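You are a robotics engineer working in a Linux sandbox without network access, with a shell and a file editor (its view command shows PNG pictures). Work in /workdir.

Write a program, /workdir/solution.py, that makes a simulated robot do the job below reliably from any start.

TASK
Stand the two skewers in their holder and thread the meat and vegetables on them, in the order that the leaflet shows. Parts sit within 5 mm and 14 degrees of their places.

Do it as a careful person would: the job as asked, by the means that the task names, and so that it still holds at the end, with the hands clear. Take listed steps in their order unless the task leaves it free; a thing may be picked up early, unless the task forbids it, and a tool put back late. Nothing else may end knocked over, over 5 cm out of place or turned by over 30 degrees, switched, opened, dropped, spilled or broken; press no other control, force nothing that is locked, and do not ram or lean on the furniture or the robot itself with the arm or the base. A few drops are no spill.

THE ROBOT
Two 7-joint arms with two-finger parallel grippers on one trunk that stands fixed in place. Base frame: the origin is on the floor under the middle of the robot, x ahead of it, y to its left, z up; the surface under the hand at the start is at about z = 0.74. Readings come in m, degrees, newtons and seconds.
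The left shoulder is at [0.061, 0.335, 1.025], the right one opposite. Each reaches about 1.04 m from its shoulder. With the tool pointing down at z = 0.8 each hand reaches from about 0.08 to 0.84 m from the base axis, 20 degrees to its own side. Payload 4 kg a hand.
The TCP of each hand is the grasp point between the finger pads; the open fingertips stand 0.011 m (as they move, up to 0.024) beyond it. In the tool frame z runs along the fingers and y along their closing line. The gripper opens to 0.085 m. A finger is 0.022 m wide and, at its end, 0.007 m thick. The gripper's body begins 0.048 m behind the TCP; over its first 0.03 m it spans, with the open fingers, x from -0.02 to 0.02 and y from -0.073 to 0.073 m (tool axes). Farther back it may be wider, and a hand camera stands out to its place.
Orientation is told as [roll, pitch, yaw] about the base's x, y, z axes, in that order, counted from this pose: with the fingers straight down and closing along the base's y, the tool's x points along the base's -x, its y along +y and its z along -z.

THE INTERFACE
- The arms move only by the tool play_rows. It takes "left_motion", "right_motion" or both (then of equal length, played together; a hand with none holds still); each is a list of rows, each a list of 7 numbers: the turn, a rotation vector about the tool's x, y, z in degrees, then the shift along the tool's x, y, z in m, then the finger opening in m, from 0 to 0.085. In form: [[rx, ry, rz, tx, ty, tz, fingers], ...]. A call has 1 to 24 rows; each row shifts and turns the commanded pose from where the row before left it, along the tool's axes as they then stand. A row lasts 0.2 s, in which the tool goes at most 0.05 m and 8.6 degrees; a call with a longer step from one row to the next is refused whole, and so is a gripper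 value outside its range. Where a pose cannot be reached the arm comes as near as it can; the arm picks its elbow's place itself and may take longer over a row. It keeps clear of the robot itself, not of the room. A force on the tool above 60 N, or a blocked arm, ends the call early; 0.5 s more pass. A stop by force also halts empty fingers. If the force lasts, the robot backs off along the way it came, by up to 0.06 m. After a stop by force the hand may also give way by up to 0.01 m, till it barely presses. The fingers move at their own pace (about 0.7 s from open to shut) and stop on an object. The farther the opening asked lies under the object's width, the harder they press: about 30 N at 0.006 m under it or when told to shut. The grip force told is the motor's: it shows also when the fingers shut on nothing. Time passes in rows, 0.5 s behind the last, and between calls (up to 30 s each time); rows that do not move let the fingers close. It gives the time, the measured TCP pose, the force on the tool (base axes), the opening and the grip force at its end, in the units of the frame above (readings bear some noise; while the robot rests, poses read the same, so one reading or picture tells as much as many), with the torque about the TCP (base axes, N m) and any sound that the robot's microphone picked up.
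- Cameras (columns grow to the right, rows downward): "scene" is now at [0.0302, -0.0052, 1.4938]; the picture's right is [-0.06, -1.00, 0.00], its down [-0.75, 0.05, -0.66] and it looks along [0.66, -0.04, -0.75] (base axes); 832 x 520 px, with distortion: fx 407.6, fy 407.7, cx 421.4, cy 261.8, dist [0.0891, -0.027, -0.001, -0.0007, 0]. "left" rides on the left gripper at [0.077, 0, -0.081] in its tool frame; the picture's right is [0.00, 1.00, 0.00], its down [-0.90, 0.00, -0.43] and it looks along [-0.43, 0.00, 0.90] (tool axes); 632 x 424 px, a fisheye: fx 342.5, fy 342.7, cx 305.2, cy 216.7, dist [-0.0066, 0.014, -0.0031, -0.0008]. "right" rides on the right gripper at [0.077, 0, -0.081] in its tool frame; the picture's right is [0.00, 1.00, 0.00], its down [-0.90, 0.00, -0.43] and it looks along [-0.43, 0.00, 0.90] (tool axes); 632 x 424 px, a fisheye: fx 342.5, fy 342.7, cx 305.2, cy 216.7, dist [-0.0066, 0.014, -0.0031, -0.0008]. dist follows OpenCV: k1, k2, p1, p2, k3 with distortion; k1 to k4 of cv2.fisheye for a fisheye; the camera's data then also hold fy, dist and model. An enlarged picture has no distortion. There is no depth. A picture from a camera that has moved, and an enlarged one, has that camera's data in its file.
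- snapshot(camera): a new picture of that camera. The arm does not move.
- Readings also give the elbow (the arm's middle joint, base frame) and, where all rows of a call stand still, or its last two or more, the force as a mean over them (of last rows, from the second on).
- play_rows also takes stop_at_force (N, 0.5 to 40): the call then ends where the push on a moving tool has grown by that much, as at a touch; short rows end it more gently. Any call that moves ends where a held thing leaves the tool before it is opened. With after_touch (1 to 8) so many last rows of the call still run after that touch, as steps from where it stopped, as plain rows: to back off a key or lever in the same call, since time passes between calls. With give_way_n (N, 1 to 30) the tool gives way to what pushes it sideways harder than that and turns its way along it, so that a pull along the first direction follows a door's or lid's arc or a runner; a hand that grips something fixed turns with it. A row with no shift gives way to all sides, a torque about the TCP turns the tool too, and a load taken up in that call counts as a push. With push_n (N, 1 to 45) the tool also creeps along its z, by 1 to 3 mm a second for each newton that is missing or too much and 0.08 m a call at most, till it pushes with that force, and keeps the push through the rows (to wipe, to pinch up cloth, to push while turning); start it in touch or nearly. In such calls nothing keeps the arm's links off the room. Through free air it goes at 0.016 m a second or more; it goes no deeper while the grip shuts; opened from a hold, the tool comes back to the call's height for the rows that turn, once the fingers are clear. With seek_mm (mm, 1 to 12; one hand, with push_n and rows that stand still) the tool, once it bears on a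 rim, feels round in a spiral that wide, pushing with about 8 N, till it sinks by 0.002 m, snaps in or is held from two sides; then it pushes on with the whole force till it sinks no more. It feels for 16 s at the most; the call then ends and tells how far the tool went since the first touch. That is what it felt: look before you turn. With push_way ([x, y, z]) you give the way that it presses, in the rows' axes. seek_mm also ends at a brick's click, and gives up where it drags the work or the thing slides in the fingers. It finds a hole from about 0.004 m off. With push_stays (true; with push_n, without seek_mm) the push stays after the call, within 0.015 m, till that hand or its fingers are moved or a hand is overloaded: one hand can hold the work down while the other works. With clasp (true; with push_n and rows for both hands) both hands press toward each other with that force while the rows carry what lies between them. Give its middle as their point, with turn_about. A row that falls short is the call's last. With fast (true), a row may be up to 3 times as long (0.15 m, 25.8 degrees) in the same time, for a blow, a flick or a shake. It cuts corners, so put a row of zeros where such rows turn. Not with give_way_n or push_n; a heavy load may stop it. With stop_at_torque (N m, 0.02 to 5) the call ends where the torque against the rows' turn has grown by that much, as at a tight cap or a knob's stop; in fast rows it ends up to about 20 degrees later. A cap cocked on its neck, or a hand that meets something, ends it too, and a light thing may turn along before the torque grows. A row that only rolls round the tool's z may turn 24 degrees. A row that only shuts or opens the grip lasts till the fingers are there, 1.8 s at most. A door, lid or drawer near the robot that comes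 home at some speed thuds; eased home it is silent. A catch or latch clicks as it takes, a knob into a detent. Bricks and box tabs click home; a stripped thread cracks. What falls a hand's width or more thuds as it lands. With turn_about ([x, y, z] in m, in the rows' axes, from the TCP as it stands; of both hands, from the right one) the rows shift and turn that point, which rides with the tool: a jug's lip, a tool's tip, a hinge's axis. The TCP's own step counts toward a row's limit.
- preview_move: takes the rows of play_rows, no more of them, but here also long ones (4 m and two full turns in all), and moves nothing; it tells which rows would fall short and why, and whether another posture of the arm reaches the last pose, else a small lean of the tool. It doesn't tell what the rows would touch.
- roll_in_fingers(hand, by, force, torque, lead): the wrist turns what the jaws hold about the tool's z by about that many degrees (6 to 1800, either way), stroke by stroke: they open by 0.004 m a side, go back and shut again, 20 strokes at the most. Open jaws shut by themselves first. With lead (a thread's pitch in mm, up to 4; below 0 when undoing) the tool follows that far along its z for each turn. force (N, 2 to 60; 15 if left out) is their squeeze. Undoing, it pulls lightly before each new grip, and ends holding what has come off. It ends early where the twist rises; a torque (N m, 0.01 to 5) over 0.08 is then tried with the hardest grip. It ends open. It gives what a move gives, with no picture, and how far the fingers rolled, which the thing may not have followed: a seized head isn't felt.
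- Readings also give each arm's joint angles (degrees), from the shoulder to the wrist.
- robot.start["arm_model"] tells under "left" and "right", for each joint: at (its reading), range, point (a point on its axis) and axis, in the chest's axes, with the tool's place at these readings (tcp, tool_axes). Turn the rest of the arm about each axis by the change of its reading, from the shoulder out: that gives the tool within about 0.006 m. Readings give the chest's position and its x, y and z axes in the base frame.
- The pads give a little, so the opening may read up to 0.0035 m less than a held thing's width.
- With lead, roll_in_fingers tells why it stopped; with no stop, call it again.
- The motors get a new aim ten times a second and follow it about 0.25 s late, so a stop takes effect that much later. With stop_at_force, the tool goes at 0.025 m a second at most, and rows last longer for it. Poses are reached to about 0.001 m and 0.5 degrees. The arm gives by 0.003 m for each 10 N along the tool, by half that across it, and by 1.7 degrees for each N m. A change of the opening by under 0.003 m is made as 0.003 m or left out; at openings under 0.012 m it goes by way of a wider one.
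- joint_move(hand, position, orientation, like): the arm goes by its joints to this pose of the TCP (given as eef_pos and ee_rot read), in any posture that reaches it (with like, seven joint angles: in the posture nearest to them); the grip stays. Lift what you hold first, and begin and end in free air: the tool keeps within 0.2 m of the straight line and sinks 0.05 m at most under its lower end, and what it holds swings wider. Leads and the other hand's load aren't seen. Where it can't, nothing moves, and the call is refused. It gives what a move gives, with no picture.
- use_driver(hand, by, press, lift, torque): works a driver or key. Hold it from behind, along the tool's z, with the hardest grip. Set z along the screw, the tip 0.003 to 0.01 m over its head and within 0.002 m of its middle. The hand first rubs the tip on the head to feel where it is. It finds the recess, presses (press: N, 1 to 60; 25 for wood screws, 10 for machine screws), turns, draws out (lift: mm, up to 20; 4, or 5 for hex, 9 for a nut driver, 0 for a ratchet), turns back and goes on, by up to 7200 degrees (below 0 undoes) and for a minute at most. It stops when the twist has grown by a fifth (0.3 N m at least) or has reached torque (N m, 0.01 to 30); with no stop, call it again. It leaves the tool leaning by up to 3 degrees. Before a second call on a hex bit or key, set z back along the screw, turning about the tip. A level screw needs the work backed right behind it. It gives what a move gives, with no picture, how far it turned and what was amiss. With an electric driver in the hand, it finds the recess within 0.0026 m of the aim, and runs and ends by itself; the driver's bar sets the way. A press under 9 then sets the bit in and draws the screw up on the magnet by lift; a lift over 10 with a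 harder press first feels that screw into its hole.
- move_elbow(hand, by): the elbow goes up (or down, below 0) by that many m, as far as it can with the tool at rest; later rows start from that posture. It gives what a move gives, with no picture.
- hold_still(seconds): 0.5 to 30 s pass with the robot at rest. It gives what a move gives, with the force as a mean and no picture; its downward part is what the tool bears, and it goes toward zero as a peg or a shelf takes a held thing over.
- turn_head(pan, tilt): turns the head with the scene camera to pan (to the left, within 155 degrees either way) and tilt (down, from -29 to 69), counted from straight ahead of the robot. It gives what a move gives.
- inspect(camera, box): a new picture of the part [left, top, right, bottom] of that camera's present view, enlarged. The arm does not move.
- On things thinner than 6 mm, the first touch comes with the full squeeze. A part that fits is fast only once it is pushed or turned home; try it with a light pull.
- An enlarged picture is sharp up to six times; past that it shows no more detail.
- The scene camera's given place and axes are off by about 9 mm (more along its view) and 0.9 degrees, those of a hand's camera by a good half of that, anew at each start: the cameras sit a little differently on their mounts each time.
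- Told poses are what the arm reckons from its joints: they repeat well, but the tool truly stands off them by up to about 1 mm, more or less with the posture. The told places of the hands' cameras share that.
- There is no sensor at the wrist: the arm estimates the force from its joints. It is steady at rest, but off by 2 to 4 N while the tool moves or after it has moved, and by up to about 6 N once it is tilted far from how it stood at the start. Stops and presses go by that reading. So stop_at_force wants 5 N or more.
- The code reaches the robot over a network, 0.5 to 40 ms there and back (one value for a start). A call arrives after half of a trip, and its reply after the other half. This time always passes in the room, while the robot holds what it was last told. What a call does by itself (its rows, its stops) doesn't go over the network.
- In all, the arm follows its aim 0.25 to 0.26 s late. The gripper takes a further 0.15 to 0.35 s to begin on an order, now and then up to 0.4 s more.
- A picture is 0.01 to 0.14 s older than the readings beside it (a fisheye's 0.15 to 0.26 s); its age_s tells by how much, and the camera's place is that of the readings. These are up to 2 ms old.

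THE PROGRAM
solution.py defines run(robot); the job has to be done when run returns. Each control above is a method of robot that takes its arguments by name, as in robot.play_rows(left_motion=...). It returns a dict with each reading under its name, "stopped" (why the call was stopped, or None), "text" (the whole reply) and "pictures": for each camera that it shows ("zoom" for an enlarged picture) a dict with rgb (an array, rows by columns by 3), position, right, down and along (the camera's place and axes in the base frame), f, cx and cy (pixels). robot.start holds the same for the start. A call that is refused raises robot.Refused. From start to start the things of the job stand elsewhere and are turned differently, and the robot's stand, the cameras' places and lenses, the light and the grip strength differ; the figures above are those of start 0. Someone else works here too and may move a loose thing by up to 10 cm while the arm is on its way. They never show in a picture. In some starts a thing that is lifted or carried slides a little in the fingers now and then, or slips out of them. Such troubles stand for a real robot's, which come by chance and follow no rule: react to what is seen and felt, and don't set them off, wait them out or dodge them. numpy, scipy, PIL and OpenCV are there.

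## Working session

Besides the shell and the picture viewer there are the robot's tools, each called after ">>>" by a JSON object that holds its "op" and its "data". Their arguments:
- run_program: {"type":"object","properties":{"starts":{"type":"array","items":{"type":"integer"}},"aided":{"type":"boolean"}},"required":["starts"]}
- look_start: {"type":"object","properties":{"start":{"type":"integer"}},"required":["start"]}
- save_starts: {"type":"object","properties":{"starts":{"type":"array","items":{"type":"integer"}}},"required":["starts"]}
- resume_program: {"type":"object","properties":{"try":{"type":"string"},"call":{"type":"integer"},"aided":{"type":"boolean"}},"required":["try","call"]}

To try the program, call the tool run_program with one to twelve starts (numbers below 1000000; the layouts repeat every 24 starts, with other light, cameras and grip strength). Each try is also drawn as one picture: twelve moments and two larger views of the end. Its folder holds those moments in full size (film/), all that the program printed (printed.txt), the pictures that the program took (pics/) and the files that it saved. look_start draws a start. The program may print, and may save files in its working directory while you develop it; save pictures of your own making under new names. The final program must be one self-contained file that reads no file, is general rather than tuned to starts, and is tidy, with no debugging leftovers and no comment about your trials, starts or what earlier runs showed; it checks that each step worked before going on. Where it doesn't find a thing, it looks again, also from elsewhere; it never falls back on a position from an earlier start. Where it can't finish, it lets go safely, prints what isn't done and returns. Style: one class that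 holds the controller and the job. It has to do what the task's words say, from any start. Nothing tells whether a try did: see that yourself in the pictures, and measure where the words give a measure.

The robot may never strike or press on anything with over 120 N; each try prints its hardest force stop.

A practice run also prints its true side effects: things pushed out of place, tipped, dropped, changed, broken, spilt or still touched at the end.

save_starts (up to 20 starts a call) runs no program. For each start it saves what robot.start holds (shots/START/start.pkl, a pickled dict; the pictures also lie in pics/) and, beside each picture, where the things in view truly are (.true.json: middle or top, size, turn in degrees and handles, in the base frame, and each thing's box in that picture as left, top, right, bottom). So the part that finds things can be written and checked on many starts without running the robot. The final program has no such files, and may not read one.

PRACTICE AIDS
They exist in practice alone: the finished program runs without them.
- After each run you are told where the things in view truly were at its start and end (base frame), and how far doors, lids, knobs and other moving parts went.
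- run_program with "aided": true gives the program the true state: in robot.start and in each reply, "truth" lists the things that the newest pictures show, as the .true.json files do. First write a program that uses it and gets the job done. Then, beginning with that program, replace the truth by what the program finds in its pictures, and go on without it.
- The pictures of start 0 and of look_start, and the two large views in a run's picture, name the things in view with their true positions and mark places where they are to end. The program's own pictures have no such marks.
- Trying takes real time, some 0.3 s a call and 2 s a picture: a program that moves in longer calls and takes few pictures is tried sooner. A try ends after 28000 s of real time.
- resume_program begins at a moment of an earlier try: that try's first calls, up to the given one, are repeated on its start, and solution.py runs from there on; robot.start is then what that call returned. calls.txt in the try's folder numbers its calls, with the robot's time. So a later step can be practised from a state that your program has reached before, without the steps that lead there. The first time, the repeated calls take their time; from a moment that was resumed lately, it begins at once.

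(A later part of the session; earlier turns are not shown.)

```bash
        if strength < .05:
            raise RuntimeError('the blade is not where it was')
        return found

    def hanging(self, hand, socket, yaw, point, way, height):
        """The pose at which a held skewer (point and way in the tool's frame) stands over a socket."""
        pose = np.r_[0, 0, 0, yaw, 0, np.degrees(np.arctan2(way[0], -way[2]))]
        pose[:3] = lifted(self.sockets[socket], height + GRIP_AT) - axes(pose) @ point
        return pose

    def showing_yaw(self, hand, socket):
        """The yaw at which the scene camera sees a hanging skewer beside the hand."""
        return 180 + bearing(self.sockets[socket]) - 65 * SIDE[hand]

    def plan_skewer(self, skewer, point):
        heights = self.heights(skewer)
        sockets = [socket for socket in SIDE if socket not in self.standing]
        jobs = [(socket, socket) for socket in sockets] + [(OTHER[socket], socket) for socket in sockets]
        for (hand, socket), (tilt, depth) in product(jobs, ((-20, .008), (-20, .005), (-10, .004), (-3, .003))):
            yaw = near_turn(bearing(skewer.way) + 180, self.easy_yaw(hand, point))
            pose = np.r_[point, yaw, 0, tilt]
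            pose[:3] -= axes(pose)[:, 2] * (fingertip(BLADE_WIDE) - depth)
            if not self.comfortable(hand, pose) or clearance(heights, pose, gripper(.024, BLADE_WIDE)) < .0015:
                continue
            held_at, way = (point - pose[:3]) @ axes(pose), skewer.way @ axes(pose)
            along = held_at + np.outer(np.arange(-GRIP_AT, LENGTH - GRIP_AT, .012), way)
            points = (along[:, None] + .008 * np.vstack([np.eye(3), -np.eye(3)])).reshape(-1, 3)
            joints = self.reachable(hand, pose, gripper(.024))
            shown = self.hanging(hand, socket, self.showing_yaw(hand, socket), held_at, way, RIM + .025)
            if joints is not None and self.route(hand, shown, np.vstack([gripper(BLADE_WIDE), points]),
                                                 heights, self.hover(pose), joints):
                return SimpleNamespace(hand=hand, socket=socket, pose=pose, point=held_at, way=way, points=points)
        raise RuntimeError('there is no way to take the skewer')

    def stand(self, skewer):
        """Takes a skewer by its blade, swings it upright and lowers its handle into a socket."""
        point = self.examine_skewer(skewer)
        plan = self.plan_skewer(skewer, point)
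        hand, socket = plan.hand, plan.socket
        self.go(hand, self.hover(plan.pose), .024)
        ahead = point + skewer.way * .03
        if np.linalg.norm(self.blade_near(self.zoom(hand, ahead, .03), ahead, skewer.way) - ahead) > .004:
            raise RuntimeError('the skewer has moved')
        if self.move(hand, [plan.pose], touch=9) and self.pose(hand)[2] > plan.pose[2] + .002:
            raise RuntimeError('the fingers met something on their way to the skewer')
        self.fingers(hand, 0)
        width = self.now[hand + '_grip_width']
        if not .0013 < width < .008:
            raise RuntimeError('the fingers did not shut on the blade')
        self.held[hand] = SimpleNamespace(home=self.pose(hand), opening=.024, points=plan.points)
        self.skewers = [other for other in self.skewers if other is not skewer]
        self.move(hand, [self.hover(plan.pose)], step=.025)

        self.go(hand, self.hanging(hand, socket, self.showing_yaw(hand, socket), plan.point, plan.way, RIM + .025))
        point, way = self.skewer_in_hand(hand, plan.point, plan.way)
        by_edges = self.now[hand + '_grip_width'] > (BLADE_WIDE + BLADE_THIN) / 2
        yaw = 180 + self.holder[2] - (0 if by_edges else 90 * SIDE[hand])
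        self.go(hand, self.hanging(hand, socket, yaw, point, way, RIM + .02))
        self.insert(hand, self.hanging(hand, socket, yaw, point, way, PLATE))

        del self.held[hand]
        self.fingers(hand, .03)
        self.back_off(hand)
        self.standing.add(socket)
        self.park(hand)
        handle = lifted(self.sockets[socket], RIM + .009)
        view = self.zoom('scene', handle, .05)
        front = handle + unit((view.place - handle) * (1, 1, 0)) * HANDLE_RADIUS + lattice((0, -.003, -.003), (0, .003, .003), .001)
        if coloured(sample(view, self.classes(view), front[None], False), 'handle', 'chicken', 'rest').mean() < .6:
            self.standing.remove(socket)
            raise RuntimeError('the skewer does not stand in its socket')

    def skewer_in_hand(self, hand, point, way):
        """Measures with the scene camera how a hanging skewer lies in the fingers."""
        pose = self.pose(hand)
        tool = axes(pose)
        middle = pose[:3] + tool @ (point - way * (GRIP_AT - HANDLE / 2))
        ends = [middle + tool @ way * along for along in (-HANDLE / 2, HANDLE / 2)]
        seen = self.silhouette(self.zoom('scene', ends, .035), 'handle', ends, .026)
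        found, direction = self.fit_handle([seen], middle, tool @ way, tool[:, 1])
        if np.linalg.norm(found - middle) < .002 and angle(direction, tool @ way) < 2:
            return point, way
        if np.linalg.norm(found - middle) > .018 or angle(direction, tool @ way) > 18:
            raise RuntimeError('the skewer has slid too far in the fingers')
        return (found + direction * (GRIP_AT - HANDLE / 2) - pose[:3]) @ tool, direction @ tool

    def insert(self, hand, seated):
        """Lowers a handle to the socket's floor, trying round about if it meets the rim."""
        for x, y in ((0, 0), (.0025, 0), (-.0025, 0), (0, .0025), (0, -.0025)):
            over = shifted(seated, (x, y, RIM - PLATE + .008))
            self.move(hand, [over])
            self.settle(hand, over)
            touched = self.move(hand, [shifted(seated, (x, y, -.004))], touch=7)
            if self.pose(hand)[2] < seated[2] + .012 or not touched:
                return
        raise RuntimeError('the handle does not go into the socket')

    def back_off(self, hand):
        pose = self.pose(hand)
        self.move(hand, [shifted(pose, UP * .012 - unit(axes(pose)[:, 2] * (1, 1, 0)) * .07)], step=.025)

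    # ---- Threading -----------------------------------------------------------------------------

    def threading_pose(self, hand, position):
        return np.r_[position, 180 + self.holder[2] - 90 * SIDE[hand], 0, THREAD_TILT]

    def find_blade(self, hand):
        """Measures the top of a standing blade with the hand turned as it is for threading."""
        line = [lifted(self.sockets[hand], TIP - below) for below in (.04, .014)]
        origins, directions = [], []
        for aside in (.028, -.028):
            x, y = self.on_holder((aside, (SOCKET_OFFSET + .062) * SIDE[hand]))
            self.go(hand, self.threading_pose(hand, (x, y, TIP - .035)), OPEN)
            view = self.zoom(hand, line, .016)
            sideways = abs(unit((line[0] - view.place)[:2]) @ spin(UP, self.holder[2])[:2, 0])
            width = BLADE_WIDE * sideways + BLADE_THIN * np.sqrt(1 - sideways ** 2)
            strength, point = stripe(view, *line, width + np.array([-.0004, 0, .0004]), .005)
            if strength < .03:
                raise RuntimeError('the %s blade is not to be seen' % hand)
            origins.append(view.place)
            directions.append(unit(point - view.place))
        self.blades[hand] = crossing(origins, directions)[:2]
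        if np.linalg.norm(self.blades[hand] - self.sockets[hand]) > .006:
            del self.blades[hand]
            raise RuntimeError('the %s blade is not over its socket' % hand)

    def slot_in_hand(self, hand, kind, expected):
        """The middle of a held piece's slot, in the tool's frame, if it is as high as expected."""
        pose = self.pose(hand)
        mouth = pose[:3] + axes(pose) @ expected
        centre = mouth - UP * FOOD[kind][0][2]
        seen = self.sight(self.zoom(hand, centre, .028), kind, centre, .028)
        if seen.slot is None:
            raise RuntimeError('the slot of the held %s is not to be seen' % kind)
        corners = [at_height(seen.view.place, ray(seen.view, pixel), mouth[2]) for pixel in cv2.convexHull(seen.slot)[:, 0]]
        middle = cv2.minAreaRect(np.float32(corners)[:, :2] * 1000)[0]
        return (lifted(np.array(middle) / 1000, mouth[2]) - pose[:3]) @ axes(pose)

    def thread(self, piece, grasp):
        """Takes a piece from the side, lowers it over the tip and leads it down to its seat."""
        hand, kind, thickness = grasp.hand, piece.kind, 2 * FOOD[piece.kind][0][2]
        self.take(piece, grasp)
        pose = self.pose(hand)
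        slot = self.slot_in_hand(hand, kind, (piece.centre + UP * thickness / 2 - pose[:3]) @ axes(pose))
        self.move(hand, [self.hover(pose)], step=.025)

        def with_bottom_at(z):
            goal = self.threading_pose(hand, lifted(self.blades[hand], z + thickness))
            return shifted(goal, -axes(goal) @ slot)

        def slide():
            return self.slot_in_hand(hand, kind, slot) - slot

        self.go(hand, with_bottom_at(TIP + .03))
        self.move(hand, [with_bottom_at(TIP + .004)])
        self.settle(hand, with_bottom_at(TIP + .004))
        if np.linalg.norm(slide()) > .0007:
            raise RuntimeError('the %s has slid in the fingers' % kind)
        for depth in (.005, .013):
            self.held[hand].on_blade = depth > .01
            touched = self.move(hand, [with_bottom_at(TIP - depth)], touch=5.5, step=.003)
            if np.linalg.norm(slide()) > .0012 or (touched and self.pose(hand)[2] > with_bottom_at(TIP - depth)[2] + .002):
                self.move(hand, [with_bottom_at(TIP + .02)], step=.01)
                del self.blades[hand]
                raise RuntimeError('the tip missed the slot of the %s' % kind)
        seat = with_bottom_at(self.stack_top(hand) + .0015)
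        try:
            for _ in range(3):
                if not self.move(hand, [seat], touch=7, step=.005) or self.pose(hand)[2] < seat[2] + .008:
                    break
        except RuntimeError as trouble:
            print(trouble)
        self.held.pop(hand, None)
        self.fingers(hand, grasp.opening + .008)
        self.back_off(hand)
        top = lifted(self.blades[hand], self.stack_top(hand) + thickness)
        view = self.zoom(hand, top, .03)
        beside = top + np.array([(x, y, 0) for x in (-.008, -.006, .006, .008) for y in (-.006, -.002, .002, .006)])
        if coloured(sample(view, self.classes(view), beside[None], False), kind).mean() < .5:
            raise RuntimeError('the %s is not on its seat' % kind)
        self.threaded[hand].append(kind)

    # ---- The job -------------------------------------------------------------------------------

    def taker(self, piece):
        """The hand that is to thread a piece."""
        hands = [hand for hand in SIDE if piece.kind in RECIPE[hand]]
        return max(hands, key=lambda hand: SIDE[hand] * (piece.centre[1] - self.holder[1]))

    def advance_skewer(self):
        """Moves one piece out of the way, or else stands one skewer."""
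        self.survey('skewer')
        area = self.in_the_way()
        blocking = [piece for piece in self.pieces if lookup(area, piece.centre)]
        if blocking and self.failures % 4 < 3:
            piece = sorted(blocking, key=lambda piece: piece.centre[0])[self.failures % len(blocking)]
            self.examine(piece)
            self.relocate(piece, self.taker(piece))
        else:
            self.stand(sorted(self.skewers, key=lambda s: -s.middle[0])[self.failures % len(self.skewers)])

    def advance_piece(self, hand, kind):
        """Threads a piece of a kind, or else lays one so that it can be threaded."""
        self.survey(kind)
        if hand not in self.blades:
            self.find_blade(hand)
            self.park(hand)
        best = self.on_holder((-.07, .22 * SIDE[hand]))
        pieces = sorted((p for p in self.pieces if p.kind == kind), key=lambda p: np.linalg.norm(p.centre[:2] - best))
        piece = pieces[self.failures // 3 % len(pieces)]
        self.examine(piece)
        grasp = self.threading_grasp(hand, piece, self.heights(piece)) if piece.flat else None
        if grasp:
            self.park(OTHER[hand])
        if grasp and self.reachable(hand, grasp.pose, gripper(grasp.opening)) is not None:
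            self.thread(piece, grasp)
        else:
            self.relocate(piece, hand)

    def recover(self):
        """Puts back what a hand holds, or lets go and rises."""
        for hand in SIDE:
            try:
                if hand in self.held:
                    self.move(hand, [shifted(self.pose(hand), UP * .025)])
                    self.put(hand, shifted(self.held[hand].home, UP * .001))
            except RuntimeError as trouble:
                print(trouble)
            if hand not in self.held and self.pose(hand)[2] < TABLE + .09:
                self.fingers(hand, max(self.opening[hand], min(OPEN, self.now[hand + '_grip_width'] + .008)))
                self.move(hand, [self.hover(self.pose(hand))])

    def persist(self, done, step, *arguments):
        """Repeats a step till something is done; tells whether it was."""
        self.failures = 0
        for _ in range(24):
            if done() or self.failures > 9:
                break
            try:
                if self.failures:
                    self.recover()
                step(*arguments)
            except (RuntimeError, self.robot.Refused) as trouble:
                print(trouble)
                self.failures += 1
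        return done()

    def cook(self):
        """Does the job's steps in order; gives what isn't done, or None."""
        if not self.persist(lambda: bool(self.sockets), self.prepare):
            return 'the holder was not found, so nothing is done'
        for count in (1, 2):
            if not self.persist(lambda: len(self.standing) >= count, self.advance_skewer):
                return 'only %d of the skewers stand, and no food is threaded' % len(self.standing)
        for layer, hand in product(range(5), SIDE):
            if not self.persist(lambda: len(self.threaded[hand]) > layer, self.advance_piece, hand, RECIPE[hand][layer]):
                return 'not threaded: %s' % {h: RECIPE[h][len(self.threaded[h]):] for h in SIDE}
        return None

    def run(self):
        undone = self.cook()
        try:
            self.recover()
            for hand in SIDE:
                self.park(hand)
        except (RuntimeError, self.robot.Refused) as trouble:
            print(trouble)
        print('Not done: ' + undone if undone else 'Both skewers stand and are threaded.')


def run(robot):
    Cook(robot).run()
EOF
cat > src/devwrap.py <<'EOF'


# ======================= dev wrapper (not part of the final program) =======================
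import contextlib as _cl, pickle as _pk, time as _tm, traceback as _tb, copy as _cp, builtins as _bi
np.set_printoptions(suppress=True, precision=4, linewidth=200)
_LOG = []; _T0 = _tm.time(); _OPT = {}
def _fmt(v):
    if isinstance(v, SimpleNamespace):
        return '{' + ' '.join('%s=%s' % (k, _fmt(x)) for k, x in vars(v).items() if k in ('kind', 'centre', 'flat', 'hand', 'pose', 'hold', 'width', 'cost', 'put_tilt', 'middle', 'way', 'socket', 'camera') and not (k == 'centre' and hasattr(v, 'rgb'))) + (' tilt=%.0f yaw=%.0f' % (angle(v.axes[:, 2], UP), bearing(v.axes[:, 0])) if hasattr(v, 'kind') and v.axes is not None else '') + '}'
    if isinstance(v, np.ndarray):
        if v.shape == (6,): return '[%.1f %.1f %.1f|%.0f %.0f %.0f]' % (*(v[:3] * 1e3), *v[3:])
        return '[' + ' '.join('%.1f' % x for x in v.ravel() * 1e3) + ']' if v.size <= 3 else 'arr'
    if isinstance(v, (list, tuple)): return '(' + ', '.join(_fmt(x) for x in v[:12]) + ')'
    return '%.4f' % v if isinstance(v, float) else str(v)
def _wrap(name, after=None, before=True):
    f = getattr(Cook, name)
    def g(self, *a, **k):
        if before: print('%.0f/%.0f > %s' % (self.now['t'], _tm.time() - _T0, name), *[_fmt(x) for x in a])
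        r = f(self, *a, **k)
        if after: after(self, r, *a, **k)
        return r
    setattr(Cook, name, g)
def _truth(self, name, near):
    T = [t for t in getattr(self, '_tr', None) or [] if name in t['name']]
    if not T: return ''
    t = min(T, key=lambda t: np.linalg.norm(np.array(t['centre']) - near)); return 'TRUE %s err %s yaw %s tilt %s' % (t['centre'], _fmt(near - t['centre']), t['yaw'], t['tilt'])
def _pic(self, r, *a, **k):
    v = _cp.copy(r); v.rgb = None; v.classes = None; _LOG.append(dict(view=v, t=self.now['t'], white=self.whites.get(r.camera)))
    print('   pic', len(_LOG) - 1, r.camera, r.rgb.shape[:2])
def _mv(self, r, hand, way, touch=None, step=.045):
    e = self.pose(hand) - way[-1]; n = self.now
    extra = [l for l in n['text'].split('\n') if not l.startswith(('t:', 'left_', 'right_', 'chest', 'head')) and 'allow a turn' not in l and not l.startswith('stop')]
    print('   mv %.0f' % n['t'], hand[0], len(way), _fmt(way[-1]), 'err', _fmt(e[:3]), 'q', np.round(self.joints(hand)).astype(int), 'ey %.2f' % n[hand + '_elbow'][1], 'g %.1f %.1f' % (n[hand + '_grip_width'] * 1e3, n[hand + '_grip_force']), n['stopped'] or '', extra or '')
def _play(self, r, hand, rows, **k):
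    n = self.now
    if n['stopped'] or any(w in n['text'] for w in ('out of reach', 'leant', 'thud', 'sound')): print('   !!', [l for l in n['text'].split('\n') if not l.startswith(('t:', 'left_', 'right_', 'chest', 'head')) and 'allow a turn' not in l], 'F', n[hand + '_wrist_force'])
_wrap('snapshot', _pic, False); _wrap('zoom', _pic, False); _wrap('move', _mv, False); _wrap('play', _play, False)
_wrap('fingers', lambda s, r, h, *o: print('   fingers', h[0], _fmt(o), s.now[h + '_grip_width'], s.now[h + '_grip_force']), False)
_wrap('raise_elbow', lambda s, r, h: r and print('   elbow %.0f' % s.now['t'], h, np.round(s.joints(h)).astype(int), s.now[h + '_elbow']), False)
_wrap('prepare', lambda s, r: print('  holder', s.holder, s.sockets, {c: _fmt(m[0] - (0 if c == 'scene' else CAMERA_PLACE)) for c, m in s.mounts.items()}, s.whites))
_wrap('survey', lambda s, r, w: print('  ', ' '.join('%s%s' % (p.kind[:2], np.round(p.centre[:2] * 1e3).astype(int)) for p in s.pieces), _fmt(s.skewers)))
_wrap('examine', lambda s, r, p: print('  ', _fmt(p), _truth(s, p.kind, p.centre)))
_wrap('examine_skewer', lambda s, r, k: print('  ', _fmt(k), _fmt(r), _truth(s, 'beech', k.middle + k.way * (LENGTH - HANDLE) / 2)))
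for _n in ('plan_move', 'plan_skewer', 'skewer_in_hand'): _wrap(_n, lambda s, r, *a: print('  %.0f ->' % (_tm.time() - _T0), _fmt(r)))
_wrap('slot_in_hand', lambda s, r, h, k, e: print('   slot', _fmt(r), 'change', _fmt(r - e), _truth(s, k, s.pose(h)[:3] + axes(s.pose(h)) @ r - UP * FOOD[k][0][2])), False)
_wrap('find_blade', lambda s, r, h: print('  blade', _fmt(s.blades[h]), 'vs socket', _fmt(s.blades[h] - s.sockets[h])))
for _n in ('take', 'put', 'thread', 'stand', 'insert', 'recover'): _wrap(_n)
_stripe = stripe
def stripe(view, start, end, widths, span):
    r = _stripe(view, start, end, widths, span)
    if len(widths) > 2: print('   stripe %.3f' % r[0], _fmt(r[1] - (start + end) / 2))
    return r
class _Spy:
    def __init__(s, robot): s.r = robot; s.start = robot.start; s.Refused = robot.Refused; s.cook = None
    def __getattr__(s, n):
        f = getattr(s.r, n)
        def g(**k):
            r = f(**k)
            if n in ('snapshot', 'inspect') and r.get('truth'): s.cook._tr = r['truth']
            return r
        return g
_persist = Cook.persist
def _p(self, done, step, *a):
    if _OPT.get('stop') and _OPT['stop'](self): return False
    def st(*a):
        try: step(*a)
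        except RuntimeError as e: _TROUBLE.append('%.0f %s' % (self.now['t'], e)); print('TROUBLE', end=' '); raise
    return _persist(self, done, st, *a)
Cook.persist = _p; _TROUBLE = []
def run(robot):
    spy = _Spy(robot); c = spy.cook = Cook(spy); err = ''
    with open('out.txt', 'w', buffering=1) as f, _cl.redirect_stdout(f):
        try: c.run()
        except BaseException: err = _tb.format_exc(); print(err)
        finally: _pk.dump(_LOG, open('views.pkl', 'wb'))
    print('t %.0f real %.0f pics %d' % (c.now['t'], _tm.time() - _T0, len(_LOG)), 'standing', len(c.standing), 'threaded', [len(v) for v in c.threaded.values()], _TROUBLE[:14], err[-400:])
EOF
cat > b.sh <<'EOF'
#!/bin/bash
# dev build: core + logging wrapper + optional extra line
cat src/core.py src/devwrap.py > solution.py; echo "$1" >> solution.py; python3 -c "import ast;ast.parse(open('solution.py').read())"
EOF
./b.sh "_OPT['stop']=lambda s: len(s.threaded['right'])>=1 or s.now['t']>400"; wc -l src/core.py
```

```text
1429 src/core.py
```

```bash
cd /workdir && cat b.sh && wc -l src/*.py && sed -n 1,480p src/core.py
```

```text
#!/bin/bash
# dev build: core + logging wrapper + optional extra line
cat src/core.py src/devwrap.py > solution.py; echo "$1" >> solution.py; python3 -c "import ast;ast.parse(open('solution.py').read())"
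 1429 src/core.py
   76 src/devwrap.py
 1505 total
"""Stands the two skewers in their holder and threads the food on them, layer by layer.

Lengths are in metres and angles in degrees. A pose is [x, y, z, yaw, roll, tilt]: at yaw 180 the
hand's camera faces away from the robot, and a positive tilt leans the fingers to the camera's side.
"""
from itertools import product
from types import SimpleNamespace

import cv2
import numpy as np
from scipy.optimize import least_squares
from scipy.signal import fftconvolve
from scipy.spatial.transform import Rotation

# The leaflet's order, from the guard up. Each hand serves the skewer on its own side.
RECIPE = {'left': ('lamb', 'onion', 'lamb', 'pepper', 'lamb'),
          'right': ('chicken', 'pepper', 'chicken', 'tomato', 'chicken')}
SIDE = {'left': 1, 'right': -1}
OTHER = {'left': 'right', 'right': 'left'}

# Food: half sizes (along the slot, across it, along the hole) and the roundness of the outline.
FOOD = {'lamb': (np.array([.0170, .0148, .0140]), 1.26),
        'chicken': (np.array([.0175, .0152, .0135]), 1.37),
        'pepper': (np.array([.0154, .0161, .0100]), 1.55),
        'onion': (np.array([.0163, .0152, .0090]), 1.40),
        'tomato': (np.array([.0170, .0170, .0145]), 1.70)}
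SLOT = np.array([.00345, .00166])

# Colours as stretches of log chroma round white: direction, least and greatest strength.
COLOURS = {'plain': (0, 0, .02), 'table': (-76, .11, .17), 'blue': (134, .4, .8),
           'rest': (-45, .28, .36), 'handle': (-56, .40, .55), 'chicken': (-66, .42, 1.),
           'yellow': (-76, .8, 1.5), 'lamb': (-2, .35, 1.3), 'tomato': (-29, .85, 1.5),
           'pepper': (-129, .35, 1.4), 'onion': (43, .17, 1.2)}
SHADED = {'lamb': 'rest', 'tomato': 'lamb', 'chicken': 'handle', 'handle': 'chicken'}
WHITE_FROM_TABLE = np.array([-.03, .12])
UNSEEN = 255

# Heights, and sizes of the holder and the skewers.
TABLE = .74
REST, PLATE, BOARD, BARS, RIM = TABLE + .004, TABLE + .006, TABLE + .012, TABLE + .022, TABLE + .041
SOCKET_OFFSET = .06
HANDLE, HANDLE_RADIUS, GUARD, GRIP_AT, LENGTH = .052, .0075, .061, .085, .214
BLADE_WIDE, BLADE_THIN = .006, .0025
TIP = PLATE + LENGTH
WALL = .71

# The robot.
SHOULDER = {hand: np.array([.061, .335 * side, 1.025]) for hand, side in SIDE.items()}
UPPER_ARM, FOREARM, WRIST = .42, .314, .3095
CAMERA_PLACE = np.array([.0775, 0, -.081])
CAMERA_LEAN = 25.5
OPEN = .085
PAD = .011
THREAD_TILT = 60
HOVER = .045

# The map of the table.
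CELL = .002
MAP_ORIGIN = np.array([.36, -.9])
MAP = np.stack(np.meshgrid(np.arange(340), np.arange(900), indexing='ij'), -1) * CELL + MAP_ORIGIN

UP = np.array([0., 0, 1])
DOWN_AXES = np.diag([-1., 1, -1])


def unit(vector):
    return vector / np.linalg.norm(vector)


def spin(axis, degrees):
    return cv2.Rodrigues(np.radians(degrees) * np.asarray(axis, float))[0]


def bearing(vector):
    return np.degrees(np.arctan2(vector[1], vector[0]))


def angle(a, b):
    return np.degrees(np.arccos(np.clip(unit(a) @ unit(b), -1, 1)))


def near_turn(degrees, centre):
    return centre + (degrees - centre + 180) % 360 - 180


def axes(pose):
    """The tool's axes at a pose, as columns."""
    return spin(UP, pose[3]) @ spin((1, 0, 0), pose[4]) @ spin((0, 1, 0), pose[5]) @ DOWN_AXES


def make_pose(position, tool_axes, near_yaw):
    yaw, roll, tilt = Rotation.from_matrix(tool_axes @ DOWN_AXES).as_euler('ZXY', degrees=True)
    return np.r_[position, near_turn(yaw, near_yaw), roll, tilt]


def shifted(pose, shift):
    return np.r_[pose[:3] + shift, pose[3:]]


def subdivide(way, length, degrees):
    poses = [way[0]]
    for a, b in zip(way, way[1:]):
        count = int(max(np.linalg.norm((b - a)[:3]) / length, np.linalg.norm((b - a)[3:]) / degrees)) + 1
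        poses += list(np.linspace(a, b, count + 1)[1:])
    return poses


def fingertip(width):
    """How far the fingertips stand beyond the TCP at an opening."""
    return np.sqrt(.05715 ** 2 - (width / 2 - .005) ** 2) - .0324


def lattice(low, high, spacing):
    lines = [np.linspace(a, b, int(np.ceil((b - a) / spacing)) + 1) for a, b in zip(low, high)]
    return np.stack(np.meshgrid(*lines), -1).reshape(-1, len(lines))


def gripper(opening, closed=None):
    """Points all over the hand, in the tool's frame, as it shuts from one opening to another."""
    inner, outer = (closed or opening) / 2, opening / 2
    tip = fingertip(2 * inner)
    half = np.vstack([lattice((-PAD, inner, tip - .012), (PAD, outer + .008, tip), .0045),
                      lattice((-PAD, inner, tip - .04), (PAD, outer + .014, tip - .018), .0075),
                      lattice((-.019, inner, tip - .052), (.019, outer + .026, tip - .04), .013),
                      lattice((-.02, 0, -.08), (.02, .063 + outer / 4, -.04), .02),
                      lattice((-.038, 0, -.14), (.038, .04, -.08), .026),
                      lattice((-.053, 0, -.125), (-.053, .02, -.085), .02),
                      lattice((.066, 0, -.115), (.098, .016, -.073), .022),
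                      lattice((.035, 0, -.17), (.088, .048, -.135), .027),
                      lattice((-.05, 0, -.36), (.05, .05, -.17), .034)])
    return np.vstack([half, half * (1, -1, 1)])


def extent(kind, directions):
    """How far a piece reaches from its middle along directions given in its own frame."""
    half, power = FOOD[kind]
    return (np.abs(directions * half) ** power).sum(-1) ** (1 / power)


def crossing(origins, directions):
    """The point nearest to several rays."""
    across = [np.eye(3) - np.outer(d, d) for d in directions]
    return np.linalg.solve(sum(across), sum(a @ o for a, o in zip(across, origins)))


def project(view, points):
    local = (np.asarray(points) - view.place) @ view.axes
    x, y, z = np.moveaxis(local, -1, 0)
    if view.model == 'fisheye':
        radius = np.hypot(x, y) + 1e-12
        off = np.arctan2(radius, z)
        gain = off * np.polyval([*view.dist[::-1], 1], off ** 2) / radius
        x, y = x * gain, y * gain
    else:
        x, y = x / np.maximum(z, 1e-6), y / np.maximum(z, 1e-6)
        if view.model:
            k1, k2, p1, p2, k3 = view.dist
            r2 = np.minimum(x * x + y * y, 2.5)
            gain = np.polyval([k3, k2, k1, 1], r2)
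            x, y = (x * gain + 2 * p1 * x * y + p2 * (r2 + 2 * x * x),
                    y * gain + 2 * p2 * x * y + p1 * (r2 + 2 * y * y))
    return np.stack([x, y], -1) * view.focal + view.centre


def ray(view, pixel):
    """The line of sight through a pixel of an enlarged picture."""
    return view.axes @ unit(np.r_[(pixel - view.centre) / view.focal, 1])


def at_height(origin, direction, z):
    return origin + direction * (z - origin[2]) / direction[2]


def lifted(xy, z):
    return np.concatenate([xy, np.full(xy.shape[:-1] + (1,), z)], -1)


def sample(view, image, points, smooth=True, outside=0):
    """What a picture shows at a grid of points."""
    pixels = project(view, points).astype(np.float32)
    mode = cv2.INTER_LINEAR if smooth else cv2.INTER_NEAREST
    return cv2.remap(image, pixels[..., 0], pixels[..., 1], mode, borderValue=outside)


def chroma(rgb):
    logs = np.log(rgb + np.float32(4))
    return logs[..., (0, 2)] - logs[..., 1:2]


def classify(rgb, white):
    tint = chroma(cv2.GaussianBlur(rgb.astype(np.float32), (0, 0), 1.2)) - white.astype(np.float32)
    tint = tint[..., 0] + 1j * tint[..., 1]
    distances = []
    for direction, least, most in COLOURS.values():
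        along = tint * np.complex64(np.exp(-1j * np.radians(direction)))
        distances.append(np.abs(along - along.real.clip(least, most)))
    return np.argmin(distances, 0).astype(np.uint8)


def coloured(classes, *names):
    return np.isin(classes, [list(COLOURS).index(name) for name in names]).astype(np.uint8)


def disc(radius):
    size = 2 * max(1, round(radius)) + 1
    return cv2.getStructuringElement(cv2.MORPH_ELLIPSE, (size, size))


def opened(mask, radius):
    return cv2.morphologyEx(mask, cv2.MORPH_OPEN, disc(radius))


def closed(mask, radius):
    return cv2.morphologyEx(mask, cv2.MORPH_CLOSE, disc(radius))


def blobs(mask):
    """Outlines of a mask's regions, the largest first."""
    found = cv2.findContours(mask, cv2.RETR_EXTERNAL, cv2.CHAIN_APPROX_NONE)[0]
    return sorted((outline[:, 0] for outline in found), key=cv2.contourArea, reverse=True)


def filled(shape, outline):
    return cv2.fillConvexPoly(np.zeros(shape, np.uint8), cv2.convexHull(np.int32(np.round(outline))), 1)


def cells(xy):
    """Column and row of places on the map."""
    return ((np.asarray(xy)[..., :2] - MAP_ORIGIN) / CELL)[..., ::-1]


def places(column_row):
    return np.asarray(column_row)[..., ::-1] * CELL + MAP_ORIGIN


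def lookup(chart, points):
    index = np.rint(cells(points)).astype(int)
    return chart[index[..., 1].clip(0, chart.shape[0] - 1), index[..., 0].clip(0, chart.shape[1] - 1)]


def footprint(points, radius=0):
    """The map's cells within a radius of the hull of some places."""
    ring = radius * np.array([(np.cos(a), np.sin(a)) for a in np.arange(16) * np.pi / 8])
    corners = np.atleast_2d(points)[:, None, :2] + ring
    return filled(MAP.shape[:2], cells(corners.reshape(-1, 2))) > 0


def clearance(heights, pose, body):
    points = pose[:3] + body @ axes(pose).T
    return (points[:, 2] - lookup(heights, points)).min()


def tangents(view, outline, count, within=None):
    """Outward normals of planes through the camera that touch an outline, where it isn't cut off."""
    turns = np.arange(count) * 2 * np.pi / count
    directions = np.c_[np.cos(turns), np.sin(turns)]
    reach = (outline - view.centre) / view.focal @ directions.T
    normals = np.c_[directions, -reach.max(0) - .5 / view.focal[0]]
    normals = normals / np.linalg.norm(normals, axis=1)[:, None] @ view.axes.T
    if within is None:
        return normals
    touch = outline[reach.argmax(0)]
    return normals[cv2.erode(within, disc(3), borderValue=0)[touch[:, 1], touch[:, 0]] > 0]


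def gaps(planes, point):
    """Signed distances of a point from planes given as pairs of a camera's place and normals."""
    return np.concatenate([normals @ (point - place) for place, normals in planes])


def stripe(view, start, end, widths, span):
    """Looks for a thin bar near a line; gives its strength and the point at its middle."""
    middle = (start + end) / 2
    across = unit(np.cross(end - start, middle - view.place))
    step = .0001
    offsets = np.arange(-span - .005, span + .005, step)
    points = np.linspace(start, end, 40)[:, None] + offsets[:, None] * across
    strip = np.log(sample(view, view.rgb, points) + np.float32(8))
    edges = np.linalg.norm(np.gradient(cv2.GaussianBlur(strip, (0, 0), 2.2, sigmaY=2), axis=1), axis=2)
    best = (0, middle)
    for width in widths:
        count = round(width / step)
        scores = np.sqrt(np.sqrt(edges[:, count:] * edges[:, :-count])).mean(0)
        centres = (offsets[count:] + offsets[:-count]) / 2
        scores[np.abs(centres) > span] = 0
        if scores.max() ** 2 / step / 1000 > best[0]:
            best = (scores.max() ** 2 / step / 1000, middle + centres[scores.argmax()] * across)
    return best


class Cook:
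    """The robot's controller and the job. A step that fails raises RuntimeError and is tried anew."""

    def __init__(self, robot):
        self.robot = robot
        self.now = robot.start
        self.arms = robot.start['arm_model']
        self.chest = np.array(robot.start['chest position'])
        self.lenses = dict(robot.start['pictures'])
        leaning = spin((0, 1, 0), -CAMERA_LEAN) @ spin(UP, 90)
        self.mounts = {'left': (CAMERA_PLACE, leaning), 'right': (CAMERA_PLACE, leaning),
                       'scene': (np.zeros(3), np.eye(3))}
        self.whites = {}
        self.opening = {hand: OPEN for hand in SIDE}
        self.yaw = {hand: 180 - side * self.joints(hand)[6] for hand, side in SIDE.items()}
        self.holder = None
        self.sockets = {}
        self.standing = set()
        self.blades = {}
        self.threaded = {hand: [] for hand in SIDE}
        self.held = {}
        self.ground = np.full(MAP.shape[:2], TABLE, np.float32)
        self.pieces = []
        self.skewers = []
        self.failures = 0
        self.random = np.random.default_rng(0)

    # ---- Arms ----------------------------------------------------------------------------------

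    def joints(self, hand):
        return np.array(self.now[hand + '_joint angles'], float)

    def pose(self, hand):
        turned = Rotation.from_euler('xyz', self.now[hand + '_ee_rot'], degrees=True).as_matrix()
        return make_pose(self.now[hand + '_eef_pos'], turned @ DOWN_AXES, self.yaw[hand])

    @staticmethod
    def easy_yaw(hand, position):
        """The yaw at which the wrist is untwisted."""
        return 180 + bearing(position - SHOULDER[hand])

    def kinematics(self, hand, joints):
        """The TCP, the tool's axes, the Jacobian and the elbow at some joint angles."""
        arm = self.arms[hand]
        turned, moved, lines = np.eye(3), self.chest, []
        for axis, point, change in zip(arm['axis'], arm['point'], joints - arm['at']):
            axis, point = turned @ axis, turned @ point + moved
            lines.append((axis, point))
            turn = spin(axis, change)
            turned, moved = turn @ turned, turn @ (moved - point) + point
        tcp = turned @ arm['tcp'] + moved
        directions, points = np.array(lines).transpose(1, 0, 2)
        jacobian = np.vstack([np.cross(directions, tcp - points).T, directions.T])
        return tcp, turned @ np.transpose(arm['tool_axes']), jacobian, points[3]

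    @staticmethod
    def top_elbow(hand, wrist):
        """Where the elbow is when it is as high as it can be."""
        distance = min(np.linalg.norm(wrist - SHOULDER[hand]), UPPER_ARM + FOREARM - .001)
        along = unit(wrist - SHOULDER[hand])
        foot = (UPPER_ARM ** 2 - FOREARM ** 2 + distance ** 2) / (2 * distance)
        return SHOULDER[hand] + along * foot + unit(UP - along * along[2]) * np.sqrt(UPPER_ARM ** 2 - foot ** 2)

    def off_walls(self, point, margin):
        return self.holder is None or abs(point[1] - self.holder[1]) < WALL - margin

    def comfortable(self, hand, pose):
        """A quick test of whether the arm is likely to reach a pose."""
        fingers = axes(pose)[:, 2]
        wrist = pose[:3] - WRIST * fingers
        return (.31 < np.linalg.norm(wrist - SHOULDER[hand]) < .715 and self.off_walls(wrist, .14)
                and abs(pose[3] - self.easy_yaw(hand, wrist)) < 160
                and angle(wrist - self.top_elbow(hand, wrist), fingers) < 108)

    def rehearse(self, hand, joints, way):
        """Follows a way with the least joint motion, as the arm does. Gives the joint angles at its
        end, or None if a joint comes near its stop or the arm near a wall or the other arm."""
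        low, high = np.transpose(self.arms[hand]['range']) + [[5], [-5]]
        other = self.pose(OTHER[hand])
        other_wrist = other[:3] - WRIST * axes(other)[:, 2]
        other_arm = np.vstack([np.linspace(other[:3], other_wrist, 5),
                               np.linspace(other_wrist, self.now[OTHER[hand] + '_elbow'], 5)])
        elbow = self.kinematics(hand, joints)[3]
        for pose in subdivide(way, .03, 6)[1:]:
            wanted, before = axes(pose), elbow
            for _ in range(2):
                tcp, tool_axes, jacobian, elbow = self.kinematics(hand, joints)
                error = np.r_[pose[:3] - tcp, cv2.Rodrigues(wanted @ tool_axes.T)[0][:, 0]]
                damped = jacobian @ jacobian.T + 1e-5 * np.eye(6)
                joints = joints + np.degrees(jacobian.T @ np.linalg.solve(damped, error))
            wrist = pose[:3] - WRIST * wanted[:, 2]
            own = np.array([pose[:3], (pose[:3] + wrist) / 2, wrist, elbow])
            outward = (elbow[1] - before[1]) * SIDE[hand] > 0
            if (np.linalg.norm(error[:3]) > .006 or (joints < low).any() or (joints > high).any()
                    or elbow[2] < 1 or (outward and not self.off_walls(elbow, .1))
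                    or (self.holder is not None
                        and np.linalg.norm(own[:, None] - other_arm, axis=2).min() < .15)):
                return None
        return joints

    def route(self, hand, goal, body, heights, start=None, joints=None):
        """A free way to a pose and the joint angles there, or None."""
        if start is None:
            start, joints = self.pose(hand), self.joints(hand)
        ways = [[start, goal]]
        for z in (.84, .9, .96, 1.01, 1.06):
            leave, arrive = shifted(start, UP * (z - start[2])), shifted(goal, UP * (z - goal[2]))
            if z > goal[2]:
                ways.append([start, arrive, goal])
            if z > start[2]:
                ways.append([start, leave, goal])
            if z > max(start[2], goal[2]):
                ways.append([start, leave, arrive, goal])
        if self.holder is not None:
            for z, tilt in ((.92, 20), (1.02, 45)):
                hub = np.array([.6, self.holder[1] + .24 * SIDE[hand], z, 180, 0, tilt])
                over = shifted(goal, UP * max(0, z - goal[2]))
                ways += [[start, hub, goal], [start, shifted(start, UP * max(0, z - start[2])), hub, over, goal]]
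        least = min(.012, clearance(heights, start, body) - .001)
        for way in ways:
            if all(clearance(heights, pose, body) > least for pose in subdivide(way, .015, 5)[::-1]):
                reached = self.rehearse(hand, joints, way)
                if reached is not None:
                    return way[1:], reached
        return None

    def move(self, hand, way, touch=None, step=.045):
        """Plays a way. With a touch force it ends at a touch, and tells whether it did."""
        poses = subdivide([self.pose(hand), *way], step, 7.5)
        opening = self.opening[hand]
        rows = [[*Rotation.from_matrix(axes(a).T @ axes(b)).as_rotvec(degrees=True),
                 *((b - a)[:3] @ axes(a)), opening] for a, b in zip(poses, poses[1:])]
        rows += [[0, 0, 0, 0, 0, 0, opening]] * 2
        for first in range(0, len(rows), 24):
            self.play(hand, rows[first:first + 24], **({'stop_at_force': touch} if touch else {}))
            self.yaw[hand] = poses[min(first + 12, len(poses) - 1)][3]
            self.yaw[hand] = self.pose(hand)[3]
            if hand in self.held and not self.holding(hand):
                del self.held[hand]
                raise RuntimeError('what the %s hand carried slipped out' % hand)
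            if self.now['stopped'] and touch:
                return True
            if self.now['stopped'] or 'out of reach' in self.now['text']:
                raise RuntimeError('the %s arm fell short: %s' % (hand, self.now['stopped'] or 'out of reach'))
        return False

    def play(self, hand, rows, **options):
        self.now = self.robot.play_rows(**{hand + '_motion': np.array(rows, float).tolist()}, **options)

    def settle(self, hand, goal):
        for _ in range(3):
            error = goal - self.pose(hand)
            if np.abs(error[:2]).max() < .00035 and abs(error[2]) < .001 and np.abs(error[3:]).max() < .6:
                break
            self.move(hand, [goal])

    def body(self, hand, opening=None):
        points = gripper(self.opening[hand] if opening is None else opening)
        return np.vstack([points, self.held[hand].points]) if hand in self.held else points

    def go(self, hand, goal, opening=None):
        """Goes to a pose by a free way; on the way the fingers take an opening."""
        body = self.body(hand) if opening is None else np.vstack([self.body(hand), self.body(hand, opening)])
        found = self.route(hand, goal, body, self.heights())
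        if not found and self.raise_elbow(hand):
            found = self.route(hand, goal, body, self.heights())
        if not found:
            raise RuntimeError('the %s arm has no free way' % hand)
        if opening is not None:
            self.opening[hand] = opening
        self.move(hand, found[0])

    def raise_elbow(self, hand):
        pose = self.pose(hand)
        top = self.top_elbow(hand, pose[:3] - WRIST * axes(pose)[:, 2])
        elbow = np.array(self.now[hand + '_elbow'])
        if np.linalg.norm(top - elbow) < .07:
            return False
        self.now = self.robot.move_elbow(hand=hand, by=float(top[2] - elbow[2]))
        return True

    def park(self, hand):
        """Takes a hand high up to its own side, out of the scene camera's sight of the table."""
        y = .32 * SIDE[hand] if self.holder is None else self.holder[1] + .48 * SIDE[hand]
        goal = np.array([.68, y, 1.07, 180, 0, 55])
        if np.linalg.norm((self.pose(hand) - goal)[:3]) > .01:
            self.go(hand, goal)
            self.raise_elbow(hand)

    def fingers(self, hand, *openings):
```

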